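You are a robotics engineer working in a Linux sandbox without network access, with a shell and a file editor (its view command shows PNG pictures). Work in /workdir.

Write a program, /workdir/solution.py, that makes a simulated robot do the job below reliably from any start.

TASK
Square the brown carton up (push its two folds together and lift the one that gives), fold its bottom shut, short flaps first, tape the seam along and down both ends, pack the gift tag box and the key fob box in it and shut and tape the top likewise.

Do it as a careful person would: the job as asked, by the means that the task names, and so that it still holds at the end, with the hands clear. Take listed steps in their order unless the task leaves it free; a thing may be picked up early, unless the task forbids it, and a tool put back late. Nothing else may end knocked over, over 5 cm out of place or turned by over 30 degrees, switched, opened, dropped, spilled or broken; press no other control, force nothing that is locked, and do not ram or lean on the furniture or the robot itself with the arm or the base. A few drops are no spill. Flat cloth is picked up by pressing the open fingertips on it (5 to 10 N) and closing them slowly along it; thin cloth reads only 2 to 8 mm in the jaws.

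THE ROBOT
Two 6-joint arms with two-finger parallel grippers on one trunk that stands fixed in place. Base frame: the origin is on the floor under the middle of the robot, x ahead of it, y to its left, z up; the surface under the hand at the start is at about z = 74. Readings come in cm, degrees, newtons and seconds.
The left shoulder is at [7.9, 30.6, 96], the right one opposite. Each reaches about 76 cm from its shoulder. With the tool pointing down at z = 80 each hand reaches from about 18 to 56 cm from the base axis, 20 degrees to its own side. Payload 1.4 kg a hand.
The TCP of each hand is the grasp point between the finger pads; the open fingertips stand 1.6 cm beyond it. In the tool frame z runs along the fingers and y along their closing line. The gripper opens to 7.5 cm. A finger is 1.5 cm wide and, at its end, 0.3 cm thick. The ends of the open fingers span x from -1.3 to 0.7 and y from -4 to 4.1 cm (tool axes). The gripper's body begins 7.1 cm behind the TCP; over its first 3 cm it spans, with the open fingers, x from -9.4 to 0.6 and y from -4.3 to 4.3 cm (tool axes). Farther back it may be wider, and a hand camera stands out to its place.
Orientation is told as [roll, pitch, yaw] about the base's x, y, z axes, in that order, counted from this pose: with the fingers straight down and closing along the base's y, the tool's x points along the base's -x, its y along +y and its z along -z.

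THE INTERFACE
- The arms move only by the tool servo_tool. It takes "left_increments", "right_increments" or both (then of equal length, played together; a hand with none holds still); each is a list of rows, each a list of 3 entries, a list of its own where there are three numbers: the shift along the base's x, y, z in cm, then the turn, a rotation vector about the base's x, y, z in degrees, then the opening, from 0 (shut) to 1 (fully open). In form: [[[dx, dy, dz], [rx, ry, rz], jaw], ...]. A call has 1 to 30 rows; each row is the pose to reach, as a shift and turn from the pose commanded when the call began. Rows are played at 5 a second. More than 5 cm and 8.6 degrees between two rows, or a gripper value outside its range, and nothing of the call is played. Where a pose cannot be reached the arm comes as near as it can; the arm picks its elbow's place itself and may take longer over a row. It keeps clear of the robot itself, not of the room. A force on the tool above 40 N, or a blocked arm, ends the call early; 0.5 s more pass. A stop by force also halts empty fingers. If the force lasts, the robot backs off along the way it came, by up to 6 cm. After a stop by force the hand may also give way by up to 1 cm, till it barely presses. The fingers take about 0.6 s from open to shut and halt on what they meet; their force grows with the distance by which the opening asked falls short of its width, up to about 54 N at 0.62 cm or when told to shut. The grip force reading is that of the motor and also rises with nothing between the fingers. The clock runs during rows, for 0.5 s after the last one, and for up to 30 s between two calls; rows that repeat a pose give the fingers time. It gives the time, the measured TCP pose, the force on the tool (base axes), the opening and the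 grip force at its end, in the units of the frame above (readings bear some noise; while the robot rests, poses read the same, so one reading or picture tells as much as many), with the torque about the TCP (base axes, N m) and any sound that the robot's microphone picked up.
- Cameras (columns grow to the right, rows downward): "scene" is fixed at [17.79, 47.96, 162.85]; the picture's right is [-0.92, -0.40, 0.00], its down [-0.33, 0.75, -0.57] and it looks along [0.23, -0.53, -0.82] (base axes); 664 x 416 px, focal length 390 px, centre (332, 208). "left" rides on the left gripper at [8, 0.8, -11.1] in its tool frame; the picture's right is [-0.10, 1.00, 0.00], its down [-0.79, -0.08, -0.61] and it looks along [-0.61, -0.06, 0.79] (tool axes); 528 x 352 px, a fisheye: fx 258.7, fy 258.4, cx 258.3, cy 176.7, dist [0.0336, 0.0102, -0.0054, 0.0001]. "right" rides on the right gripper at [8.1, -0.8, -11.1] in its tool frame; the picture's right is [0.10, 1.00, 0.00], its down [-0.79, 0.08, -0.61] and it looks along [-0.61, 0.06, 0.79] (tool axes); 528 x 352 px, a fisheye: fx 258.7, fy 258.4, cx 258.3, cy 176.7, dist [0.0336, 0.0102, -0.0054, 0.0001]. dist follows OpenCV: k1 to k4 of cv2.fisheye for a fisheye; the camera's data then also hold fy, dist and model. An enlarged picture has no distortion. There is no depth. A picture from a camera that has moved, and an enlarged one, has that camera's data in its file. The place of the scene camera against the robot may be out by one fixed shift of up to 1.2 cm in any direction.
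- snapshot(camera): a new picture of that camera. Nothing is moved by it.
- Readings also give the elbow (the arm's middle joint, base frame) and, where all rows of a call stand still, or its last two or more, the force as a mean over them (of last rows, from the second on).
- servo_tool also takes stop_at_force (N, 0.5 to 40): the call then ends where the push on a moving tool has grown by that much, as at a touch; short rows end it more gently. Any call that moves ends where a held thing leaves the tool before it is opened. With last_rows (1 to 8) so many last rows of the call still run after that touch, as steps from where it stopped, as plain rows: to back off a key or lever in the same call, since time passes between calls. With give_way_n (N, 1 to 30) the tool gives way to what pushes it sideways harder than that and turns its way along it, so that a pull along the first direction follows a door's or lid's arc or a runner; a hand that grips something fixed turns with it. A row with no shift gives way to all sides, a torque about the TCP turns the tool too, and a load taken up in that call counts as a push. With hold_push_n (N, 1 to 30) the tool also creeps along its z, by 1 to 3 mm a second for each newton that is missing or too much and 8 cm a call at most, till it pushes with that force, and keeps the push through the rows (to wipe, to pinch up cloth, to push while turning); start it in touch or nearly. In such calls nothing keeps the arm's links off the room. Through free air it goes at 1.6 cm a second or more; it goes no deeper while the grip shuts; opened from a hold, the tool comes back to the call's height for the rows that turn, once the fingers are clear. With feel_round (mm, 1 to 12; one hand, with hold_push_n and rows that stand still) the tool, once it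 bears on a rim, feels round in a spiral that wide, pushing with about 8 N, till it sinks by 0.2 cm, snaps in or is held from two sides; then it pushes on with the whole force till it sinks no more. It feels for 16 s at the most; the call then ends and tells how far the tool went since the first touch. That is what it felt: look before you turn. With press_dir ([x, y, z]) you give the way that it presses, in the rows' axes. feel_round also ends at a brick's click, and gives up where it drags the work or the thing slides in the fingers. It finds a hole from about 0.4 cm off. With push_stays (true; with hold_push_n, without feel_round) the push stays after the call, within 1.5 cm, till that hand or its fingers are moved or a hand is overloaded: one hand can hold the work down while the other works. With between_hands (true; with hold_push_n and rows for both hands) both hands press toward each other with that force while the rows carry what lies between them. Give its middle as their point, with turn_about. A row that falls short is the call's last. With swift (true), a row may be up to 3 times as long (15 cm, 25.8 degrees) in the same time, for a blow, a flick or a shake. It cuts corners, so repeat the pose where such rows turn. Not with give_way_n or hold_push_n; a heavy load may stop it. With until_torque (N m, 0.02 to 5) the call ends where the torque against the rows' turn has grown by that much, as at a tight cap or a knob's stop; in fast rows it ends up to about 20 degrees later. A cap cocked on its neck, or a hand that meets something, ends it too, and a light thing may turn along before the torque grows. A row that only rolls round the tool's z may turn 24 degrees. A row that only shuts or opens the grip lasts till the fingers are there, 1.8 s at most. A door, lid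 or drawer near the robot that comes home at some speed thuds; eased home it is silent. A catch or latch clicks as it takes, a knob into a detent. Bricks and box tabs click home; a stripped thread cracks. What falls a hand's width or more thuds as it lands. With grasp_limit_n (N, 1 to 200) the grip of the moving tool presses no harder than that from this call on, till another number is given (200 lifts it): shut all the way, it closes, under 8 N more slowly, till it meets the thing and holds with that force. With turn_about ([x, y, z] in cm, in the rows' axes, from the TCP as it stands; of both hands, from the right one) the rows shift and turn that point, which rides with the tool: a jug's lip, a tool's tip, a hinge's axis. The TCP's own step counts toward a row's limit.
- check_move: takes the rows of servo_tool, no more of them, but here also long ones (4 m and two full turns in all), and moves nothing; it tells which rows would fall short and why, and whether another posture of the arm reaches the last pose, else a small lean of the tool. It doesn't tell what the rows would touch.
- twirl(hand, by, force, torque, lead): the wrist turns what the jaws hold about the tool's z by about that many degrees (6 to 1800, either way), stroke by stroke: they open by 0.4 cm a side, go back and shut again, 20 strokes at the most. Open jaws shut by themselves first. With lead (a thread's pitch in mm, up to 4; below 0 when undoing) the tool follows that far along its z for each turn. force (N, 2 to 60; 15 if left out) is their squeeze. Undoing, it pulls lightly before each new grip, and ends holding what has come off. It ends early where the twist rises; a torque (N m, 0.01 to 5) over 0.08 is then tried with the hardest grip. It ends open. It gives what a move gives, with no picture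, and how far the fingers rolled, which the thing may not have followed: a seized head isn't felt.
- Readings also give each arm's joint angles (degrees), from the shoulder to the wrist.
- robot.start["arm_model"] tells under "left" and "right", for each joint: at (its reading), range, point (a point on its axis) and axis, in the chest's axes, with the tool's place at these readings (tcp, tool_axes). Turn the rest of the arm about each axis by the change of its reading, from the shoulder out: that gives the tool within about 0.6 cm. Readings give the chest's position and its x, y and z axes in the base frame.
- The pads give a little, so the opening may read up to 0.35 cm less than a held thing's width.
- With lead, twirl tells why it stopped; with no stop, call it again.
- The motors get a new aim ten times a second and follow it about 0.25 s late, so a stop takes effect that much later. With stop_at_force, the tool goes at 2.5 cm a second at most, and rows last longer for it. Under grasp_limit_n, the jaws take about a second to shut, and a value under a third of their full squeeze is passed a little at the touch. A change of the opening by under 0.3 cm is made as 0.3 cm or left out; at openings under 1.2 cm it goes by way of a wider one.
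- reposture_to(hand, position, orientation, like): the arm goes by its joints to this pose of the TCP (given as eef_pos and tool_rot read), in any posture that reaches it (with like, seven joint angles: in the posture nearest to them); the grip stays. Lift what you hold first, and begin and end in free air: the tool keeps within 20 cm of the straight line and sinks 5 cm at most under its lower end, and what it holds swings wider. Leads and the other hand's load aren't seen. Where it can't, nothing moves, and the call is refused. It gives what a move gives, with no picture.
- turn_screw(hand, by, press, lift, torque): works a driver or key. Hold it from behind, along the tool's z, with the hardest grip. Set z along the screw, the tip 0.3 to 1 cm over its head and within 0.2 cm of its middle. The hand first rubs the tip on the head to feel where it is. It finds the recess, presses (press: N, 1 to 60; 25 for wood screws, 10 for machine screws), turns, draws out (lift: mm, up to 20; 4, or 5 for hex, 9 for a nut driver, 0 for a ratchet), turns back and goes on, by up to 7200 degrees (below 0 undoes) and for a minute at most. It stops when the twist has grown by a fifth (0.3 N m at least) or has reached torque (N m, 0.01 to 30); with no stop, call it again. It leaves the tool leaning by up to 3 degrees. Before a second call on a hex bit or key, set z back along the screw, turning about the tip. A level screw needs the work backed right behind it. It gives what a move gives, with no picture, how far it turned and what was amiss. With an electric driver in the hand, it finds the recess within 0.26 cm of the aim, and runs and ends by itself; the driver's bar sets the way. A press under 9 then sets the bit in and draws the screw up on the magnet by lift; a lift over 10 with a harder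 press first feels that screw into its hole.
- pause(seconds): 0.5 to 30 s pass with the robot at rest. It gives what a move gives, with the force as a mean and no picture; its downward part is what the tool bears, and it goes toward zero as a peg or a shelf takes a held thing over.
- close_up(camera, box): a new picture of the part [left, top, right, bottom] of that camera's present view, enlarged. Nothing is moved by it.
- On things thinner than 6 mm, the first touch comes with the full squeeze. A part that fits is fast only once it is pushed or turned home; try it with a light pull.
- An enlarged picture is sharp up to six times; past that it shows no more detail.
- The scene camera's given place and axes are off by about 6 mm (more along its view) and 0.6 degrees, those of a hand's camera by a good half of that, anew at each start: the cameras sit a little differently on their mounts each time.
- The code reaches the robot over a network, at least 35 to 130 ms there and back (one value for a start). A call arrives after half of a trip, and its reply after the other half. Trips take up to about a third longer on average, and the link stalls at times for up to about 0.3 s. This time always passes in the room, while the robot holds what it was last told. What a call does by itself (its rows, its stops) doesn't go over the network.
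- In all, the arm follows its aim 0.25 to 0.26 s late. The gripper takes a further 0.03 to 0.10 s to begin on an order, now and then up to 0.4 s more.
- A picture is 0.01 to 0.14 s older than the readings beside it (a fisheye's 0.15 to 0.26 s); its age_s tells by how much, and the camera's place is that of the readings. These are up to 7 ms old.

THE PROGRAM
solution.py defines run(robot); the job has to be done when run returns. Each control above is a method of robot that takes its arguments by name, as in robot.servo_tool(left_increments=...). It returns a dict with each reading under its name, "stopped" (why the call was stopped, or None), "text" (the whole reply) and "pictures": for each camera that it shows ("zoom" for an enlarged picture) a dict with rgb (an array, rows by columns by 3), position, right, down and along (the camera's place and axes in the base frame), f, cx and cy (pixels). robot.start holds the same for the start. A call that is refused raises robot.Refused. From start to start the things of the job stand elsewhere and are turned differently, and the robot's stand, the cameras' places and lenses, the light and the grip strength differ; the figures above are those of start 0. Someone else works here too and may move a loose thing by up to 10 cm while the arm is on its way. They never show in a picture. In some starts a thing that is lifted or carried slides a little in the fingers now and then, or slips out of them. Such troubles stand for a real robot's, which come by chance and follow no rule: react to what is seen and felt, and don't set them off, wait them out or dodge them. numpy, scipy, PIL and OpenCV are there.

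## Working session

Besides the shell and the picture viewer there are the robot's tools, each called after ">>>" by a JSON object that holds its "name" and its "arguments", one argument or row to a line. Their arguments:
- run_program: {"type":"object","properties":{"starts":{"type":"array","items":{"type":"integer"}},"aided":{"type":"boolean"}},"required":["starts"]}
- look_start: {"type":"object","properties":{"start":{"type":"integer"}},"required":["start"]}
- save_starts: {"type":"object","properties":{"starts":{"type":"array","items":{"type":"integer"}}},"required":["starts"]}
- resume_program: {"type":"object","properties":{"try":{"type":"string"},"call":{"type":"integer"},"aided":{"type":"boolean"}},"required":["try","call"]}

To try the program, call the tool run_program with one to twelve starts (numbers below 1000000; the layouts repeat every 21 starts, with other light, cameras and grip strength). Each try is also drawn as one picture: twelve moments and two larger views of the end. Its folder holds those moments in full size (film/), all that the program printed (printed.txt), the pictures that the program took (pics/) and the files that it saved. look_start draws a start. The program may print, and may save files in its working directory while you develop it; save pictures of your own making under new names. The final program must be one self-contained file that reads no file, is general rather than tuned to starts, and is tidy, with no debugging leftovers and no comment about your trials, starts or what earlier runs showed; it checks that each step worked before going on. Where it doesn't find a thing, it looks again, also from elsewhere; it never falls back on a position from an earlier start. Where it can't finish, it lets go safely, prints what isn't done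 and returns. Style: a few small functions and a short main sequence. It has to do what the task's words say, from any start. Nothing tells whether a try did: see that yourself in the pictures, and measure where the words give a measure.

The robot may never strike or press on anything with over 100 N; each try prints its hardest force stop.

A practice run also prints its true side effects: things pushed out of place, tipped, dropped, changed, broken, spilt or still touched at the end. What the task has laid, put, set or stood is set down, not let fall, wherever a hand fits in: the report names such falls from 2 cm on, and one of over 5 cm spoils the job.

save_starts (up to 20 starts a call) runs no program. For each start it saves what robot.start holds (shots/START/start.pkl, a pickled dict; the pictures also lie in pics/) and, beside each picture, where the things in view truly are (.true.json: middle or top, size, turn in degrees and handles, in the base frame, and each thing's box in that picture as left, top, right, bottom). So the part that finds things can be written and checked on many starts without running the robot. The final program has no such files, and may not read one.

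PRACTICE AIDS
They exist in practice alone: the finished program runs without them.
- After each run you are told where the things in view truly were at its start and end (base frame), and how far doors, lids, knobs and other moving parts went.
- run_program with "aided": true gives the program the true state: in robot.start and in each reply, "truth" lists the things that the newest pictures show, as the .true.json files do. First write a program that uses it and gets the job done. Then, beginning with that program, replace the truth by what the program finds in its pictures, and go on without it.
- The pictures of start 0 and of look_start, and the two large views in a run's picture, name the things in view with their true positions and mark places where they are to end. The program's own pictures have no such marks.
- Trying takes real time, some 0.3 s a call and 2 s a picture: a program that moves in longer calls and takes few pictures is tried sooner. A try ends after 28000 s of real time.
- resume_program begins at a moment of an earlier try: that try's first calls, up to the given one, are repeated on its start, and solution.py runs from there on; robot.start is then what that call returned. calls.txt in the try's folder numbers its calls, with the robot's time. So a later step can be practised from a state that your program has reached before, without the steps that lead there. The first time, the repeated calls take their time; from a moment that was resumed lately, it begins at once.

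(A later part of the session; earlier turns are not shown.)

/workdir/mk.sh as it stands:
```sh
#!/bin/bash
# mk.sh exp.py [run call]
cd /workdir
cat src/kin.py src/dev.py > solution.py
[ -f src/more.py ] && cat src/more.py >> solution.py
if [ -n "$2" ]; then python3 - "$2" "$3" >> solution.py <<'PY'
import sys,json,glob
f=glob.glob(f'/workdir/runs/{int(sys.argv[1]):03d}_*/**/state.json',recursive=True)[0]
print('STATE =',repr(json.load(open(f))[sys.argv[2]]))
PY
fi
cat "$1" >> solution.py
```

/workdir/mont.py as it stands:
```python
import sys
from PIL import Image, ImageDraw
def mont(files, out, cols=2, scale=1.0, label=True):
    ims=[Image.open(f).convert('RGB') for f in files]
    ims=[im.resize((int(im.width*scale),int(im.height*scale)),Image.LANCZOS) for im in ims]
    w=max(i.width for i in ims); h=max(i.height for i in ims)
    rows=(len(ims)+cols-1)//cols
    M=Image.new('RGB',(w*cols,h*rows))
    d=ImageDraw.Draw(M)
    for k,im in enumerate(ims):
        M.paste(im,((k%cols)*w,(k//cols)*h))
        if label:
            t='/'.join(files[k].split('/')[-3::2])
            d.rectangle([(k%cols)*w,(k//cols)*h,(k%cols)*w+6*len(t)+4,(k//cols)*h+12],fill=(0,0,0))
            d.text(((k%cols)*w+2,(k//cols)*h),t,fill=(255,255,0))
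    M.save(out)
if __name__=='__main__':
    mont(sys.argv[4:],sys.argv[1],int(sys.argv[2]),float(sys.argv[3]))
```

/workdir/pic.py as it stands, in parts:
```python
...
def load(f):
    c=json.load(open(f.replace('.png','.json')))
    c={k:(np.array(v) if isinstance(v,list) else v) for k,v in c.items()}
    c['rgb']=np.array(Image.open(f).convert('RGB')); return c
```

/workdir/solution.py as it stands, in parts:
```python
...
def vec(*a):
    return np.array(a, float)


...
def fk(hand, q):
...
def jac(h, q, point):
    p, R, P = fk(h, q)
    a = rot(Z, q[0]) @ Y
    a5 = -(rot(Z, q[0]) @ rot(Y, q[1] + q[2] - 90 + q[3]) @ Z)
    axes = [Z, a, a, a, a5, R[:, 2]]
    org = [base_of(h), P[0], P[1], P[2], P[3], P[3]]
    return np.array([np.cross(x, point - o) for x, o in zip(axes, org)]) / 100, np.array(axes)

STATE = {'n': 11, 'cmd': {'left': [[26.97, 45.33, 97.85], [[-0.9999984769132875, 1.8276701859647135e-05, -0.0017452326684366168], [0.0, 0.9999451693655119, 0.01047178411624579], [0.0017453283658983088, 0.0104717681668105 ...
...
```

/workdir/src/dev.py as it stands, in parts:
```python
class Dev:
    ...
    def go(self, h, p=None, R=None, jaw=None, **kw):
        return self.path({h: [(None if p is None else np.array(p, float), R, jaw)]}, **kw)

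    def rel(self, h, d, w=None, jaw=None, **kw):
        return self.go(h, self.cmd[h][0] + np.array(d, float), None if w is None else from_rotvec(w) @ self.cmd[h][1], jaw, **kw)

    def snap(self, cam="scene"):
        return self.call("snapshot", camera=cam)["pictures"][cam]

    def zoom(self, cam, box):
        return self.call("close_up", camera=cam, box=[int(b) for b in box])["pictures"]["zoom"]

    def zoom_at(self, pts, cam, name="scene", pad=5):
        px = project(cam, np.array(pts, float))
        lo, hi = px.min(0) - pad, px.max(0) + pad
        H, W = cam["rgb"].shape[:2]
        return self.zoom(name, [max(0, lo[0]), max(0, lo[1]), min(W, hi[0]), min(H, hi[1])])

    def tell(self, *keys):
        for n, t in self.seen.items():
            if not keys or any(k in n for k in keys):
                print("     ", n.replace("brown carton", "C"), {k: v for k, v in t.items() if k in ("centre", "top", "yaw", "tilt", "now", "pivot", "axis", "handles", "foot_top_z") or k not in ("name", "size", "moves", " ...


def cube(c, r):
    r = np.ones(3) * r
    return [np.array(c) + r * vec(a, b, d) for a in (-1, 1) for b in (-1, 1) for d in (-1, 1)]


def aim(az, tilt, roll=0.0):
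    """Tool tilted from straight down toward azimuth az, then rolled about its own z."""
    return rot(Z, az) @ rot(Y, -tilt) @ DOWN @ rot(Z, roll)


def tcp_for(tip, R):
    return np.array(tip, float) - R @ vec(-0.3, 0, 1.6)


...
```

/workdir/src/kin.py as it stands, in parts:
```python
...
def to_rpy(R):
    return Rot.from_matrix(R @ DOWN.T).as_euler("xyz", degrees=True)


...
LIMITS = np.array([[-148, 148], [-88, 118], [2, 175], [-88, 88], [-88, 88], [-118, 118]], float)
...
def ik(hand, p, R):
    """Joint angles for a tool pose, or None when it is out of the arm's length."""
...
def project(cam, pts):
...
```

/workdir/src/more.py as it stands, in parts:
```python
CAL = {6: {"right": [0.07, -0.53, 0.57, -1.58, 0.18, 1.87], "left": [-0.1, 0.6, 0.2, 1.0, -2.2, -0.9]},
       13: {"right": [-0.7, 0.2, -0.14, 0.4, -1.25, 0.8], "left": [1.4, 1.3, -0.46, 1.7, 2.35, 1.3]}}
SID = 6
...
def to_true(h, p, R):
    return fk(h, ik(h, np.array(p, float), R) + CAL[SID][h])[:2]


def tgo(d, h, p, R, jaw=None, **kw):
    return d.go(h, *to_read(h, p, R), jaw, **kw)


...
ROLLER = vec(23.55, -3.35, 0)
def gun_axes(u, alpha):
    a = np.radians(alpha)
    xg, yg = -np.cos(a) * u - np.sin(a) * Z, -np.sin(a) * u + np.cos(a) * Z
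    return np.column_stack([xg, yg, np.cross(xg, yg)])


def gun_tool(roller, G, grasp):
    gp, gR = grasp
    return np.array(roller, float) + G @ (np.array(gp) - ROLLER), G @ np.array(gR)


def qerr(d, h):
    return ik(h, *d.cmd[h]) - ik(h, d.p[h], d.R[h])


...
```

>>> {"name": "resume_program", "arguments": {
  "try": "runs/009_start6",
  "call": 11,
  "aided": true
}}

```text
start 6: the program ran to its end; ended at 35 s after 11 calls; force stops 0; side effects: tape gun is still touched; picture: runs/010_start6/film.png
truly, at the start (base frame, cm): brown carton middle [51.2, -11.2, 74.2], turned -90.0 degrees; gift tag box middle [60.7, 9.0, 77.7], turned -160.0 degrees; brown carton inside top [46.7, -11.2, 81.8], turned -90.0 degrees; key fob box middle [51.6, 20.3, 77.0], turned -180.0 degrees; brown carton back bottom flap middle [42.3, -26.2, 75.1], turned to 0.0 degrees (shut 90.0, open 0.0); blue tape gun middle [52.2, -50.2, 76.9], turned 0.0 degrees; brown carton back wall middle [51.2, -26.2, 75.1], turned to 178.0 degrees (shut 90.0, open 0.0)
truly, at the end (base frame, cm): brown carton middle [51.2, -11.2, 74.2], turned -90.0 degrees; gift tag box middle [60.7, 9.0, 77.7], turned -160.0 degrees; brown carton inside top [46.7, -11.2, 81.8], turned -90.0 degrees; key fob box middle [51.6, 20.3, 77.0], turned -180.0 degrees; blue tape gun middle [48.2, -20.9, 98.3], turned -3.0 degrees; brown carton back bottom flap middle [42.3, -26.2, 75.1], turned to 0.0 degrees (shut 90.0, open 0.0); brown carton back wall middle [51.2, -26.2, 75.1], turned to 178.0 degrees (shut 90.0, open 0.0); brown carton front bottom flap middle [42.3, -11.2, 74.2], turned to 0.0 degrees (shut 90.0, open 0.0); brown carton left bottom flap middle [42.7,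 -7.7, 74.8], turned to 0.0 degrees (shut 90.0, open 0.0); brown carton left wall middle [51.2, -7.7, 74.8], turned to 2.0 degrees (shut 90.0, open 0.0); brown carton back top flap middle [60.1, -26.2, 75.1], turned to 0.0 degrees (shut 90.0, open 0.0); brown carton front top flap middle [60.1, -11.2, 74.2], turned to 0.0 degrees (shut 90.0, open 0.0); brown carton left top flap middle [59.7, -7.7, 74.8], turned to 0.0 degrees (shut 90.0, open 0.0)
truly, parts that move: brown carton back bottom flap turns from 90 (shut) to 0 (open) degrees: 0 at the start, 0 to 0 on the way, 0 at the end; brown carton back wall turns from 90 (shut) to 0 (open) degrees: 178 at the start, 178 to 178 on the way, 178 at the end; brown carton back top flap turns from 90 (shut) to 0 (open) degrees: 0 at the start, 0 to 0 on the way, 0 at the end; brown carton front bottom flap turns from 90 (shut) to 0 (open) degrees: 0 at the start, 0 to 0 on the way, 0 at the end; brown carton front top flap turns from 90 (shut) to 0 (open) degrees: 0 at the start, 0 to 0 on the way, 0 at the end; brown carton left bottom flap turns from 90 (shut) to 0 (open) degrees: 0 at the start, 0 to 0 on the way, 0 at the end; brown carton left wall turns from 90 (shut) to 0 (open) degrees: 2 at the start, 2 to 2 on the way, 2 at the end; brown carton left top flap turns from 90 (shut) to 0 (open) degrees: 0 at the start, 0 to 0 on the way, 0 at the end
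a q [-36.  30. 118.   1. -23. -29.] qerr [ 0.04 -2.25 -0.97 -3.36 -1.89  0.36] F [1.2, -2.3, -6.7] gun in tool [-5.21  1.58  4.64] [ 1.43 -0.14 -2.05]
b q [-38.  12. 112.  26. -24. -31.] qerr [-0.01 -1.51 -1.53 -3.21 -2.59  0.12] F [-0.8, 0.9, -4.6] gun in tool [-5.23  1.54  4.61] [ 1.33 -0.27 -2.01]
c q [-23. -13. 128.  30. -15. -19.] qerr [ 0.21 -0.75 -1.25 -4.41 -1.22  0.41] F [1.0, -2.3, -3.6] gun in tool [-5.35  1.41  4.39] [ 1.24 -0.29 -2.23]
d q [ -8.   3. 116.  31. -47.  80.] qerr [ 0.32 -1.48 -1.24 -3.64 -3.08 -0.32] F [1.3, -0.3, -4.0] gun in tool [-5.53  1.43  4.38] [ 1.04 -0.4  -2.26]
d q [-11. -22. 134.  40. -49.  76.] qerr [-0.23 -1.03 -1.01 -3.09 -3.71 -1.12] F [0.2, 0.2, -3.7] gun in tool [-5.44  1.39  4.37] [ 1.12 -0.38 -2.28]
d q [ -6.  31.  68.  82. -43.  80.] qerr [ 0.2  -1.04 -0.57 -1.2  -3.26 -0.1 ] F [-0.8, 0.0, -4.2] gun in tool [-5.92  1.25  4.81] [ 0.66 -0.55 -1.89]
d q [ -5.  17.  88.  61. -40. 102.] qerr [ 0.08 -1.4  -0.95 -1.94 -2.73 -0.44] F [3.4, -1.0, -3.4] gun in tool [-6.    1.36  4.55] [ 0.57 -0.42 -2.1 ]
d q [  3. -27. 141.  21. -30. 104.] qerr [ 0.39 -1.36 -1.31 -4.99 -1.31 -0.57] F [0.7, 0.9, -4.2] gun in tool [-5.59  1.56  4.28] [ 1.   -0.27 -2.39]
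d q [ -9.  -7. 141.   0. -50.  82.] qerr [ 0.06 -1.03 -1.2  -5.33 -3.08 -0.92] F [-0.1, 0.0, -4.8] gun in tool [-5.31  1.54  4.37] [ 1.25 -0.23 -2.25]
d q [ -8.   2. 116.  31. -48.  80.] qerr [ 0.28 -0.67 -1.52 -3.64 -2.73 -0.58] F [-0.8, 0.4, -4.7] gun in tool [-5.57  1.41  4.36] [ 0.96 -0.37 -2.32]
```

```bash
cd /workdir; cat runs/010_start6/calls.txt | tail -3; python3 - <<'EOF'
exec(open('/workdir/solution.py').read())
import pickle
from scipy.optimize import least_squares
log=pickle.load(open('runs/010_start6/log.pkl','rb'))
gp,gR=map(np.array,STATE['mem']['grasp'])
def res(x):
    out=[]
    for q,e,F,T in log:
        p,R,_=fk('right',q); c=p+R@gR.T@(vec(x[0],1.2,0)-gp)
        J,_=jac('right',q,c); tau=J@vec(0,0,-4.3)
        out.append(np.degrees(-tau/np.array([80,x[1],x[2],x[3],x[4],x[5]]))-e)
    return np.array(out)
r=least_squares(lambda x:res(x).ravel(),[10,80,80,10,10,10]); print(r.x); print(res(r.x))
EOF
```

```text
20 34.3 s servo_tool
21 34.4 s snapshot
22 34.5 s snapshot
[10.98 74.31 78.26  9.59 10.21  6.92]
[[-0.04  0.72 -0.07 -0.5  -0.26 -0.13]
 [ 0.01  0.06  0.32 -0.52  0.34  0.11]
 [-0.21 -0.45 -0.08 -0.05 -0.28 -0.16]
 [-0.32  0.18  0.05  0.15 -0.02 -0.36]
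 [ 0.23  0.11 -0.17 -0.11  0.4   0.44]
 [-0.2  -0.29 -0.26  0.84 -0.03 -0.27]
 [-0.08  0.08 -0.05  0.21 -0.19  0.09]
 [-0.39  0.26 -0.1  -0.18 -0.23 -0.1 ]
 [-0.06 -0.17 -0.03  0.84  0.42  0.16]
 [-0.28 -0.62  0.32  0.13 -0.38 -0.11]]
```

View /workdir/runs/010_start6/film.png

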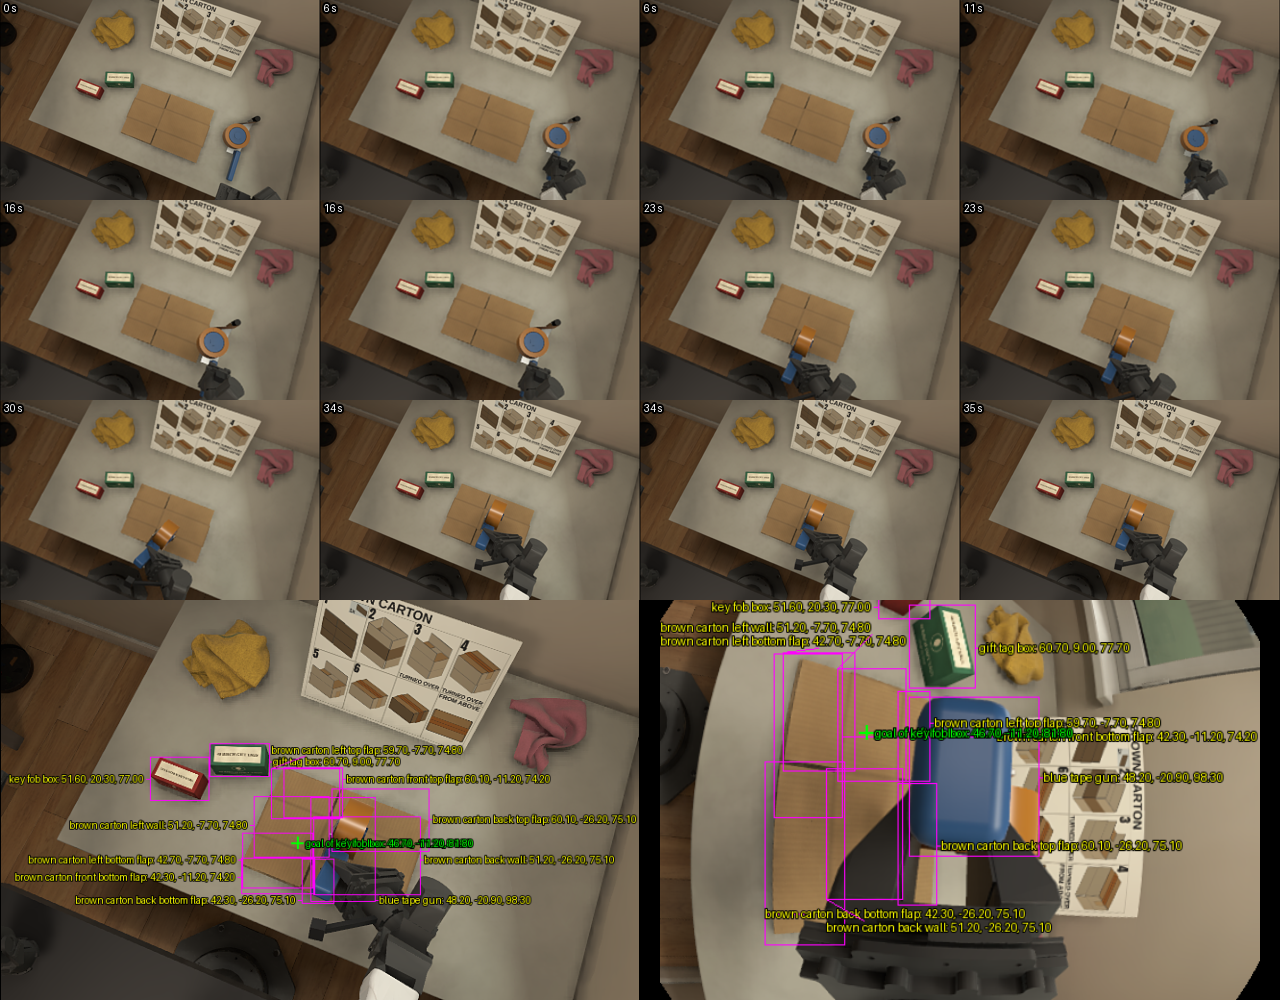

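```bash
cd /workdir
cat >> src/more.py <<'EOF'

K = vec(80, 80, 80, 10, 10, 10)
GUN_COM, GUN_W = vec(11, 1.2, 0), 4.3


def loaded(h, p, R, loads):
    """Command pose such that the hand sits at true p, R under the loads [(point, force)]."""
    q = ik(h, np.array(p, float), R)
    assert q is not None, ("unreachable", h, p, to_rpy(R))
    tau = sum(jac(h, q, pt)[0] @ np.array(f, float) for pt, f in loads)
    qc = q - CAL[SID][h] - np.degrees(tau / K)
    assert np.all(qc > LIMITS[:, 0]) and np.all(qc < LIMITS[:, 1]), ("limit", qc)
    return fk(h, qc)[:2]


def gun_cmd(d, roller, G, push=(0, 0, 0)):
    p, R = gun_tool(roller, G, d.mem["grasp"])
    roller = np.array(roller, float)
    return loaded("right", p, R, [(roller + G @ (GUN_COM - ROLLER), -Z * GUN_W), (roller, -np.array(push, float))])


def gun_now(d):
    gp, gR = map(np.array, d.mem["grasp"])
    p, R = to_true("right", d.p["right"], d.R["right"])
    G = R @ gR.T
    roller = p + G @ (ROLLER - gp)
    q = ik("right", p, R)
    tau = -np.radians(qerr(d, "right")) * K - jac("right", q, roller + G @ (GUN_COM - ROLLER))[0] @ (-Z * GUN_W)
    W = 1 / vec(.5, .6, .5, .08, .08, .06)
    F = np.linalg.lstsq(jac("right", q, roller)[0] * W[:, None], tau * W, rcond=None)[0]
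    return roller, G, F


def gun_show(d, tag):
    roller, G, F = gun_now(d)
    print(f"[{d.n}] {tag} roller", roller.round(1), "alpha", round(np.degrees(np.arctan2(-G[2, 0], G[2, 1])), 1), "axis", G[:, 2].round(2), "Fext", F.round(1), d.r["right_finger_gap"], d.r["stopped"] or "",
          [l for l in d.r["text"].split("\n") if "sound" in l or "hear" in l] or "")

EOF
cat > exp/e7.py <<'EOF'
def run(robot):
    d = Dev(robot)
    sc = {k: np.array(v) for k, v in d.mem["sc"].items()}; sc["rgb"] = np.zeros((416, 664, 3))
    RL = aim(-55, 40)
    tgo(d, "left", tcp_for([44, -8, 86], RL), RL, 1)
    tgo(d, "left", tcp_for([44, -8, 76.5], RL), RL, 1)
    tgo(d, "left", tcp_for([44, -8, 73.5], RL), RL, 1, step=1, tag="press")
    G = gun_axes(-X, 45)
    def pic():
        c = d.snap("left") if "lc" not in d.mem else d.mem["lc"]
        d.mem["lc"] = {k: v for k, v in c.items() if k != "rgb"}
        d.zoom("left", [150, 60, 380, 213])
    d.go("right", *gun_cmd(d, [59, -22, 79], G), hold=2); gun_show(d, "above"); pic()
    d.go("right", *gun_cmd(d, [59, -22, 76.5], G), hold=2, step=1); gun_show(d, "on")
    d.go("right", *gun_cmd(d, [59, -22, 76.5], G, [0, 0, -2]), hold=2, step=1); gun_show(d, "2N")
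    d.go("right", *gun_cmd(d, [59, -22, 76.5], G, [0, 0, -5]), hold=2, step=1); gun_show(d, "5N"); pic()
    for x in (57, 55, 53, 50, 47, 44):
        d.go("right", *gun_cmd(d, [x, -22, 76.5], G, [0, 0, -5]), hold=1, step=1); gun_show(d, f"x{x}")
        if x in (53, 44): pic()
    d.zoom_at(cube([51, -22, 77], [13, 8, 4]), sc)
    d.tell("inside", "tape")
    print(d.r["text"][-400:])
EOF
./mk.sh exp/e7.py 10 22
```

```text
(no output)
```

>>> {"name": "resume_program", "arguments": {
  "try": "runs/010_start6",
  "call": 22,
  "aided": true
}}

```text
start 6: the program ran to its end; ended at 59 s after 19 calls; force stops 0; side effects: carton left bottom is still touched; tape gun is still touched; picture: runs/011_start6/film.png
truly, at the start (base frame, cm): brown carton middle [51.2, -11.2, 74.2], turned -90.0 degrees; gift tag box middle [60.7, 9.0, 77.7], turned -160.0 degrees; brown carton inside top [46.7, -11.2, 81.8], turned -90.0 degrees; key fob box middle [51.6, 20.3, 77.0], turned -180.0 degrees; brown carton back bottom flap middle [42.3, -26.2, 75.1], turned to 0.0 degrees (shut 90.0, open 0.0); blue tape gun middle [52.2, -50.2, 76.9], turned 0.0 degrees; brown carton back wall middle [51.2, -26.2, 75.1], turned to 178.0 degrees (shut 90.0, open 0.0)
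truly, at the end (base frame, cm): brown carton middle [51.7, -11.8, 74.2], turned -90.0 degrees; gift tag box middle [60.7, 9.0, 77.7], turned -160.0 degrees; brown carton inside top [47.2, -11.8, 81.8], turned -90.0 degrees; key fob box middle [51.6, 20.3, 77.0], turned -180.0 degrees; brown carton left bottom flap middle [43.2, -8.3, 74.8], turned to 0.4 degrees (shut 90.0, open 0.0); brown carton front bottom flap middle [42.8, -11.9, 74.2], turned to 0.0 degrees (shut 90.0, open 0.0); brown carton left wall middle [51.7, -8.3, 74.8], turned to 2.0 degrees (shut 90.0, open 0.0); blue tape gun middle [37.6, -22.1, 89.9], turned 0.0 degrees; brown carton left top flap middle [60.2, -8.3, 74.8], turned to 0.0 degrees (shut 90.0, open 0.0); brown carton front top flap middle [60.6, -11.8, 74.2], turned to 0.0 degrees (shut 90.0, open 0.0); brown carton back bottom flap middle [42.9, -26.9, 75.1], turned to 0.5 degrees (shut 90.0, open 0.0); brown carton back wall middle [51.8, -26.8, 75.1], turned to 178.0 degrees (shut 90.0, open 0.0); brown carton back top flap middle [60.7, -26.8, 75.1], turned to 0.5 degrees (shut 90.0, open 0.0)
truly, parts that move: brown carton back bottom flap turns from 90 (shut) to 0 (open) degrees: 0 at the start, 0 to 0.5 on the way, 0.5 at the end; brown carton back wall turns from 90 (shut) to 0 (open) degrees: 178 at the start, 178 to 178 on the way, 178 at the end; brown carton right bottom flap turns from 90 (shut) to 0 (open) degrees: -0 at the start, -0 to -0 on the way, -0 at the end; brown carton right wall turns from 90 (shut) to 0 (open) degrees: 2 at the start, 2 to 2 on the way, 2 at the end; brown carton right top flap turns from 90 (shut) to 0 (open) degrees: -0 at the start, -0 to -0 on the way, -0 at the end; brown carton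 back top flap turns from 90 (shut) to 0 (open) degrees: 0 at the start, 0 to 0.5 on the way, 0.5 at the end; brown carton front bottom flap turns from 90 (shut) to 0 (open) degrees: 0 at the start, 0 to 0 on the way, 0 at the end; brown carton left bottom flap turns from 90 (shut) to 0 (open) degrees: 0 at the start, 0 to 0.4 on the way, 0.4 at the end
[25] press l p [44.11 -8.48 77.39] rpy [ -0.6 -44.6 -56.8] err [ 0.65 -0.69  1.95] [-2.  -1.5 -0.2] F [-2.8, 3.0, 5.2] T [0.01, 0.11, -0.03] gap 7.5 0.1 
[26] above roller [ 59.  -22.1  78.9] alpha 45.4 axis [-0.01 -1.    0.  ] Fext [-0.2 -0.2 -0. ] 2.18  
[29] on roller [ 59.1 -22.1  76.7] alpha 45.0 axis [-0.01 -1.   -0.  ] Fext [-0.6 -0.5  0.6] 2.18  
[30] 2N roller [ 59.1 -22.   76.6] alpha 45.0 axis [-0. -1. -0.] Fext [-0.3 -0.3  2.2] 2.18  
[31] 5N roller [ 59.  -22.   76.5] alpha 45.2 axis [-0.01 -1.   -0.  ] Fext [0.2 0.  4.7] 2.18  
[33] x57 roller [ 57.5 -22.1  76.5] alpha 44.6 axis [-0.   -1.    0.01] Fext [1.9 1.  3.1] 2.18  
[34] x55 roller [ 55.4 -22.1  76.5] alpha 44.8 axis [-0.   -1.    0.01] Fext [1.6 0.8 3.2] 2.18  
[35] x53 roller [ 53.2 -22.2  76.5] alpha 45.0 axis [-0.   -1.    0.01] Fext [0.3 0.1 4.5] 2.18  
[37] x50 roller [ 50.2 -22.3  76.4] alpha 44.9 axis [-0.   -1.    0.01] Fext [0.3 0.  4.7] 2.18  
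[38] x47 roller [ 47.3 -22.3  76.4] alpha 45.3 axis [-0.   -1.    0.01] Fext [0.4 0.1 4.2] 2.18  
[39] x44 roller [ 44.  -22.1  76.4] alpha 45.5 axis [-0.   -1.    0.01] Fext [-0.5 -0.4  5.1] 2.18  
      C inside {'top': [47.2, -11.8, 81.8], 'yaw': -90.0}
      blue tape gun {'centre': [37.6, -22.1, 89.9], 'yaw': 0.0, 'tilt': 90, 'foot_top_z': [74.7, 105.2], 'handles': [[29.7, -22.1, 95.3]]}
, -54.3]
right_force: [3.8, -3.6, -0.7]
right_ft_torque: [0.03, -0.3, 0.02]
right_finger_gap: 2.18
right_grip_force: 49.8
right_joint angles: [-17.4, -10.3, 0.0, 151.4, 13.0, 34.8, 65.9]
right_elbow: [3.38, -29.19, 121.99]
right joints allow a turn about the tool's z of: [50.0, -200.0]
chest position: [-0.01, -0.0, 96.0]
chest axes: [[1.0, 0.0, 0.0001], [0.0, 1.0, -0.0001], [-0.0001, 0.0001, 1.0]]
```

```bash
cd /workdir; cat > last.sh <<'EOF'
#!/bin/bash
# last.sh N cols scale : montage of last N pics of the newest run
cd /workdir; r=$(ls -d runs/* | tail -1); python3 mont.py tmp/m.png ${2:-3} ${3:-1} $(ls $r/pics/*.png | tail -$1)
EOF
chmod +x last.sh; ./last.sh 6 3 1
```

```text
(no output)
```

View /workdir/tmp/m.png

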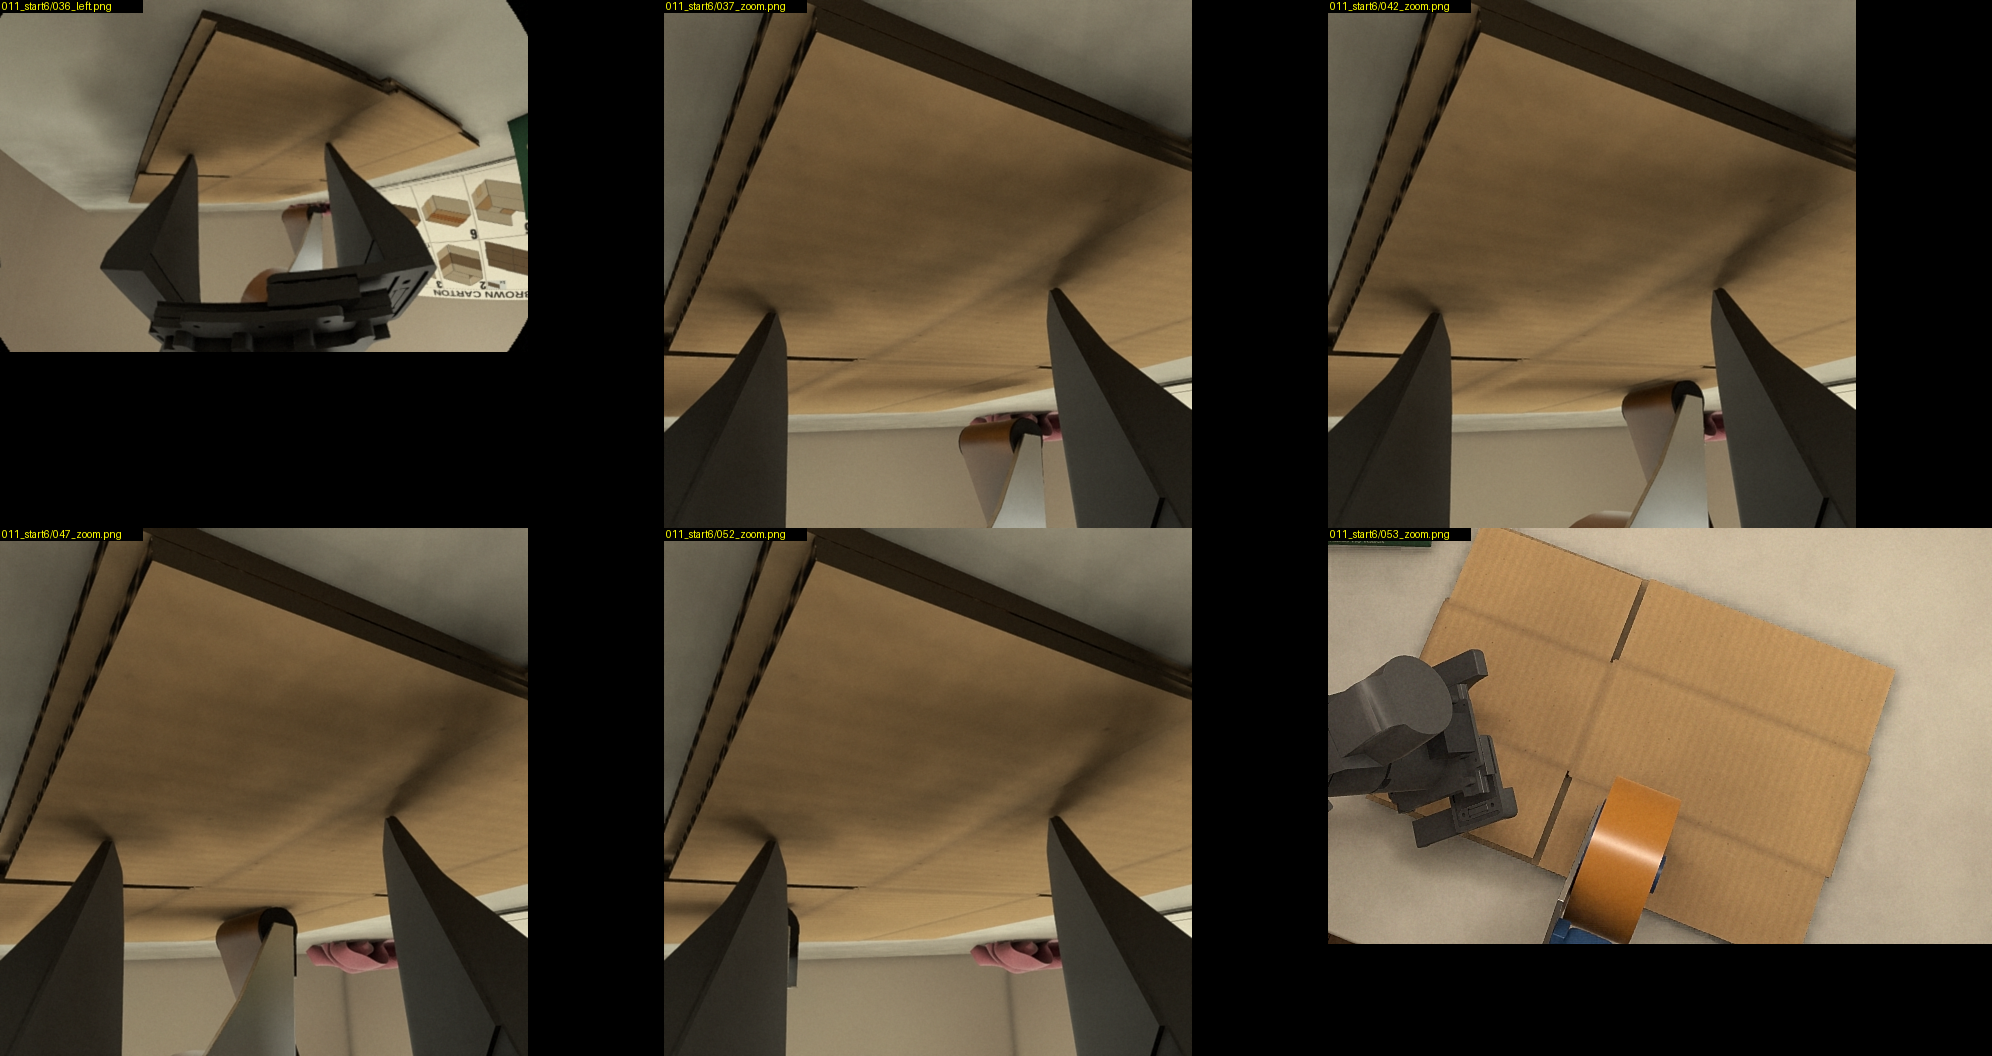

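```bash
cd /workdir; cat > exp/e7.py <<'EOF'
def run(robot):
    d = Dev(robot)
    G = gun_axes(-X, 45)
    c = d.snap("left")
    def pic():
        r = gun_now(d)[0]
        px = project(c, r + vec(1, 0, 1)) + vec(-8, 5)
        d.zoom("left", [px[0] - 44, px[1] - 44, px[0] + 44, px[1] + 44])
    pic()
    for x in (58, 57, 56, 55, 54):
        d.go("right", *gun_cmd(d, [x, -22, 76.5], G, [0, 0, -5]), hold=1, step=0.5); gun_show(d, f"x{x}")
        pic()
EOF
./mk.sh exp/e7.py 11 31
```

```text
(no output)
```

>>> {"name": "resume_program", "arguments": {
  "try": "runs/011_start6",
  "call": 31,
  "aided": true
}}

```text
start 6: the program ran to its end; ended at 57 s after 12 calls; force stops 0; side effects: carton left bottom is still touched; tape gun is still touched; picture: runs/012_start6/film.png
truly, at the start (base frame, cm): brown carton middle [51.2, -11.2, 74.2], turned -90.0 degrees; gift tag box middle [60.7, 9.0, 77.7], turned -160.0 degrees; brown carton inside top [46.7, -11.2, 81.8], turned -90.0 degrees; key fob box middle [51.6, 20.3, 77.0], turned -180.0 degrees; brown carton back bottom flap middle [42.3, -26.2, 75.1], turned to 0.0 degrees (shut 90.0, open 0.0); blue tape gun middle [52.2, -50.2, 76.9], turned 0.0 degrees; brown carton back wall middle [51.2, -26.2, 75.1], turned to 178.0 degrees (shut 90.0, open 0.0)
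truly, at the end (base frame, cm): brown carton middle [51.7, -11.8, 74.2], turned -90.0 degrees; gift tag box middle [60.7, 9.0, 77.7], turned -160.0 degrees; brown carton inside top [47.3, -11.8, 81.8], turned -90.0 degrees; key fob box middle [51.6, 20.3, 77.0], turned -180.0 degrees; brown carton left bottom flap middle [43.2, -8.3, 74.8], turned to 0.4 degrees (shut 90.0, open 0.0); brown carton front bottom flap middle [42.8, -11.9, 74.2], turned to -0.0 degrees (shut 90.0, open 0.0); brown carton left wall middle [51.7, -8.3, 74.8], turned to 2.0 degrees (shut 90.0, open 0.0); blue tape gun middle [47.7, -22.0, 89.9], turned 0.0 degrees; brown carton left top flap middle [60.2, -8.3, 74.8], turned to 0.0 degrees (shut 90.0, open 0.0); brown carton front top flap middle [60.6, -11.8, 74.2], turned to 0.0 degrees (shut 90.0, open 0.0); brown carton back bottom flap middle [42.9, -26.8, 75.1], turned to 0.0 degrees (shut 90.0, open 0.0); brown carton back wall middle [51.8, -26.8, 75.1], turned to 178.0 degrees (shut 90.0, open 0.0); brown carton back top flap middle [60.7, -26.7, 75.1], turned to 0.5 degrees (shut 90.0, open 0.0)
truly, parts that move: brown carton back bottom flap turns from 90 (shut) to 0 (open) degrees: 0 at the start, 0 to 0 on the way, 0 at the end; brown carton back wall turns from 90 (shut) to 0 (open) degrees: 178 at the start, 178 to 178 on the way, 178 at the end; brown carton front bottom flap turns from 90 (shut) to 0 (open) degrees: 0 at the start, 0 to 0 on the way, -0 at the end; brown carton left bottom flap turns from 90 (shut) to 0 (open) degrees: 0 at the start, 0 to 0.4 on the way, 0.4 at the end; brown carton left wall turns from 90 (shut) to 0 (open) degrees: 2 at the start, 2 to 2 on the way, 2 at the end; brown carton back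 top flap turns from 90 (shut) to 0 (open) degrees: 0 at the start, 0 to 0.5 on the way, 0.5 at the end; brown carton front top flap turns from 90 (shut) to 0 (open) degrees: 0 at the start, 0 to 0 on the way, 0 at the end; brown carton left top flap turns from 90 (shut) to 0 (open) degrees: 0 at the start, 0 to 0 on the way, 0 at the end
[34] x58 roller [ 58.5 -22.1  76.5] alpha 44.7 axis [-0.   -1.    0.01] Fext [1.6 0.8 3.4] 2.18  
[36] x57 roller [ 57.4 -22.1  76.5] alpha 44.9 axis [-0.   -1.    0.01] Fext [1.2 0.6 3.6] 2.18  
[38] x56 roller [ 56.3 -22.3  76.5] alpha 44.8 axis [-0.   -1.    0.01] Fext [0.4 0.1 4.6] 2.18  
[40] x55 roller [ 55.3 -22.2  76.5] alpha 44.9 axis [-0. -1.  0.] Fext [0.5 0.2 4.4] 2.18  
[42] x54 roller [ 54.2 -22.2  76.5] alpha 45.1 axis [-0.   -1.    0.01] Fext [ 0.1 -0.1  4.7] 2.18
```

```bash
cd /workdir; ./last.sh 6 3 0.8
```

```text
(no output)
```

View /workdir/tmp/m.png

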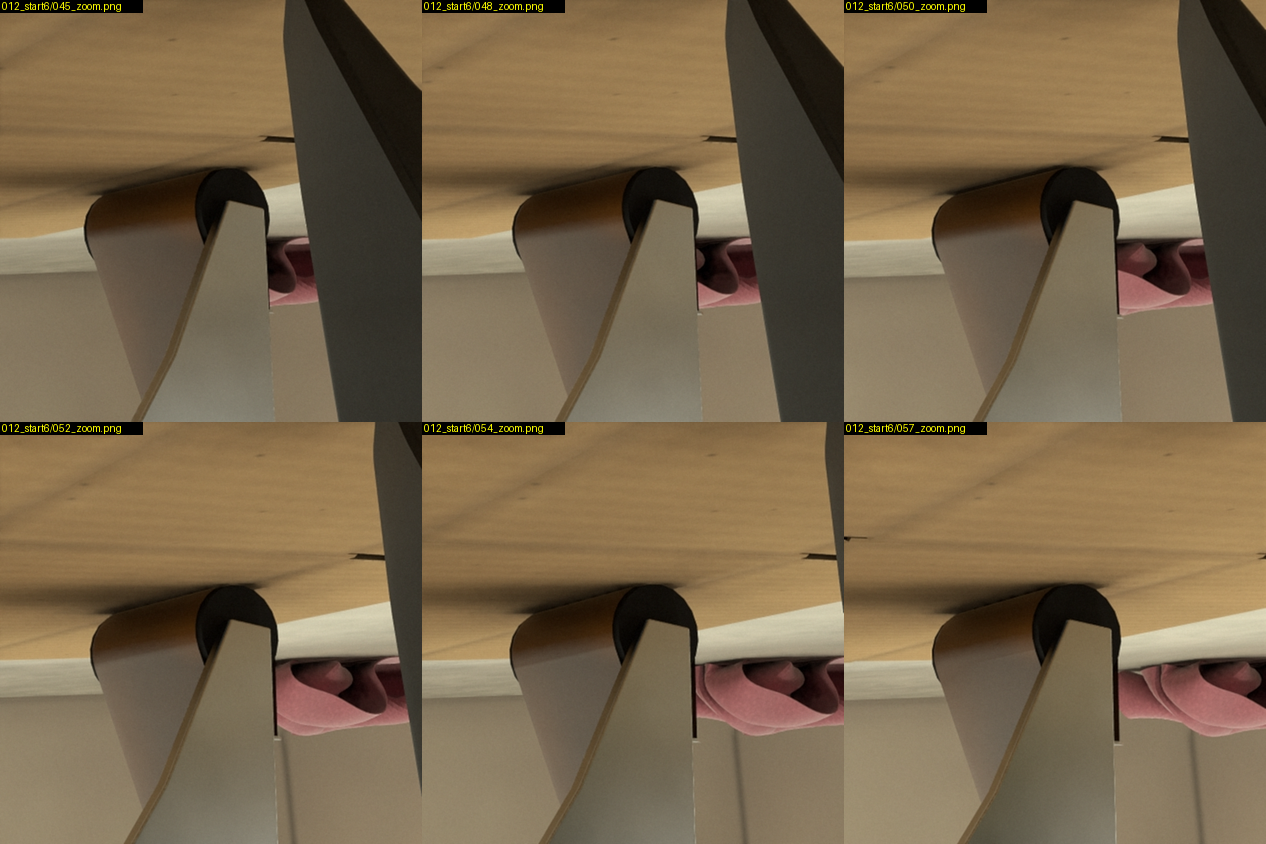

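```bash
cd /workdir; cat > exp/e7.py <<'EOF'
def run(robot):
    d = Dev(robot)
    G = gun_axes(-X, 45)
    def pic():
        c = d.snap("left")
        r = gun_now(d)[0]
        px = project(c, r + vec(2, 0, 1)) + vec(-8, 5)
        d.zoom("left", [px[0] - 70, px[1] - 50, px[0] + 70, px[1] + 50])
    d.go("right", *gun_cmd(d, [59, -22, 76.5], G, [0, 0, -13]), hold=5, step=1); gun_show(d, "13N")
    for x in (57, 54):
        d.go("right", *gun_cmd(d, [x, -22, 76.5], G, [0, 0, -13]), hold=1, step=0.5); gun_show(d, f"x{x}")
    pic()
    d.go("right", *gun_cmd(d, [54, -22, 80], G), hold=1, step=1); gun_show(d, "up")
    d.rel("left", [-3, 6, 5])
    RL = aim(-55, 45)
    tgo(d, "left", tcp_for([41, 2, 78], RL), RL, 1)
    d.go("right", *gun_cmd(d, [55, -8.3, 79], G), hold=1); gun_show(d, "above")
    d.go("right", *gun_cmd(d, [55, -8.3, 76.2], G), hold=1, step=1); gun_show(d, "on")
    d.go("right", *gun_cmd(d, [55, -8.3, 76.2], G, [0, 0, -7]), hold=3, step=1); gun_show(d, "7N")
    for x in (53, 51, 48, 45):
        d.go("right", *gun_cmd(d, [x, -8.3, 76.2], G, [0, 0, -7]), hold=1, step=0.5); gun_show(d, f"x{x}")
        if x in (51, 45): pic()
EOF
./mk.sh exp/e7.py 11 31
```

```text
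(no output)
```

>>> {"name": "resume_program", "arguments": {
  "try": "runs/011_start6",
  "call": 31,
  "aided": true
}}

```text
start 6: the program ran to its end; ended at 78 s after 19 calls; force stops 0; side effects: tape gun is still touched; picture: runs/013_start6/film.png
truly, at the start (base frame, cm): brown carton middle [51.2, -11.2, 74.2], turned -90.0 degrees; gift tag box middle [60.7, 9.0, 77.7], turned -160.0 degrees; brown carton inside top [46.7, -11.2, 81.8], turned -90.0 degrees; key fob box middle [51.6, 20.3, 77.0], turned -180.0 degrees; brown carton back bottom flap middle [42.3, -26.2, 75.1], turned to 0.0 degrees (shut 90.0, open 0.0); blue tape gun middle [52.2, -50.2, 76.9], turned 0.0 degrees; brown carton back wall middle [51.2, -26.2, 75.1], turned to 178.0 degrees (shut 90.0, open 0.0)
truly, at the end (base frame, cm): brown carton middle [51.2, -11.2, 74.2], turned -90.0 degrees; gift tag box middle [60.7, 9.0, 77.7], turned -160.0 degrees; brown carton inside top [46.7, -11.2, 81.8], turned -90.0 degrees; key fob box middle [51.6, 20.3, 77.0], turned -180.0 degrees; blue tape gun middle [38.8, -8.3, 89.7], turned 1.0 degrees; brown carton left bottom flap middle [42.7, -7.6, 74.8], turned to 0.3 degrees (shut 90.0, open 0.0); brown carton front bottom flap middle [42.3, -11.1, 74.2], turned to 0.0 degrees (shut 90.0, open 0.0); brown carton left wall middle [51.2, -7.7, 74.8], turned to 2.0 degrees (shut 90.0, open 0.0); brown carton left top flap middle [59.7, -7.8, 74.8], turned to 0.0 degrees (shut 90.0, open 0.0); brown carton front top flap middle [60.0, -11.3, 74.2], turned to 0.1 degrees (shut 90.0, open 0.0); brown carton back bottom flap middle [42.2, -26.1, 75.1], turned to 0.0 degrees (shut 90.0, open 0.0); brown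 carton back wall middle [51.0, -26.2, 75.1], turned to 178.0 degrees (shut 90.0, open 0.0); brown carton back top flap middle [59.9, -26.3, 75.1], turned to 0.4 degrees (shut 90.0, open 0.0)
truly, parts that move: brown carton back bottom flap turns from 90 (shut) to 0 (open) degrees: 0 at the start, 0 to 0 on the way, 0 at the end; brown carton back wall turns from 90 (shut) to 0 (open) degrees: 178 at the start, 178 to 178 on the way, 178 at the end; brown carton left bottom flap turns from 90 (shut) to 0 (open) degrees: 0.4 at the start, 0.3 to 0.4 on the way, 0.3 at the end; brown carton front bottom flap turns from 90 (shut) to 0 (open) degrees: -0 at the start, -0.1 to -0 on the way, 0 at the end; brown carton left wall turns from 90 (shut) to 0 (open) degrees: 2 at the start, 2 to 2 on the way, 2 at the end; brown carton left top flap turns from 90 (shut) to 0 (open) degrees: 0 at the start, 0 to 0 on the way, 0 at the end; brown carton front top flap turns from 90 (shut) to 0 (open) degrees: 0 at the start, 0 to 0.1 on the way, 0.1 at the end; brown carton back top flap turns from 90 (shut) to 0 (open) degrees: 0.5 at the start, 0.4 to 0.5 on the way, 0.4 at the end
[32] 13N roller [ 58.3 -22.2  75.8] alpha 46.5 axis [-0.01 -1.    0.01] Fext [-0.1 -0.2 12.6] 2.18  
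[33] x57 roller [ 56.9 -22.4  75.7] alpha 45.9 axis [-0.01 -1.    0.01] Fext [ 2.3  1.1 10.1] 2.2  
[34] x54 roller [ 53.9 -22.8  75.6] alpha 45.9 axis [-0.02 -1.    0.02] Fext [ 1.6  0.5 10.8] 2.2  
[37] up roller [ 53.7 -22.1  79.6] alpha 45.8 axis [-0.01 -1.   -0.  ] Fext [-0.  -0.  -0.3] 2.18  
[40] above roller [54.5 -8.3 78.8] alpha 45.7 axis [ 0. -1. -0.] Fext [-1.1 -0.6  0.9] 2.18  
[41] on roller [55.  -8.2 76.5] alpha 44.9 axis [-0. -1. -0.] Fext [-1.9 -1.2  2. ] 2.18  
[42] 7N roller [54.9 -8.3 76.1] alpha 45.4 axis [-0. -1.  0.] Fext [0.2 0.1 6.5] 2.18  
[43] x53 roller [53.2 -8.4 76.1] alpha 45.0 axis [ 0.   -1.    0.01] Fext [1.7 1.1 5. ] 2.18  
[44] x51 roller [51.3 -8.5 76.1] alpha 44.9 axis [-0.   -1.    0.01] Fext [2.3 1.5 4.5] 2.18  
[47] x48 roller [48.2 -8.6 76. ] alpha 45.0 axis [-0.01 -1.    0.  ] Fext [1.6 1.  5.4] 2.18  
[48] x45 roller [45.3 -8.5 76. ] alpha 44.8 axis [-0.   -1.    0.01] Fext [4.3 2.9 2.4] 2.18
```

```bash
cd /workdir; ./last.sh 6 2 0.9
```

```text
(no output)
```

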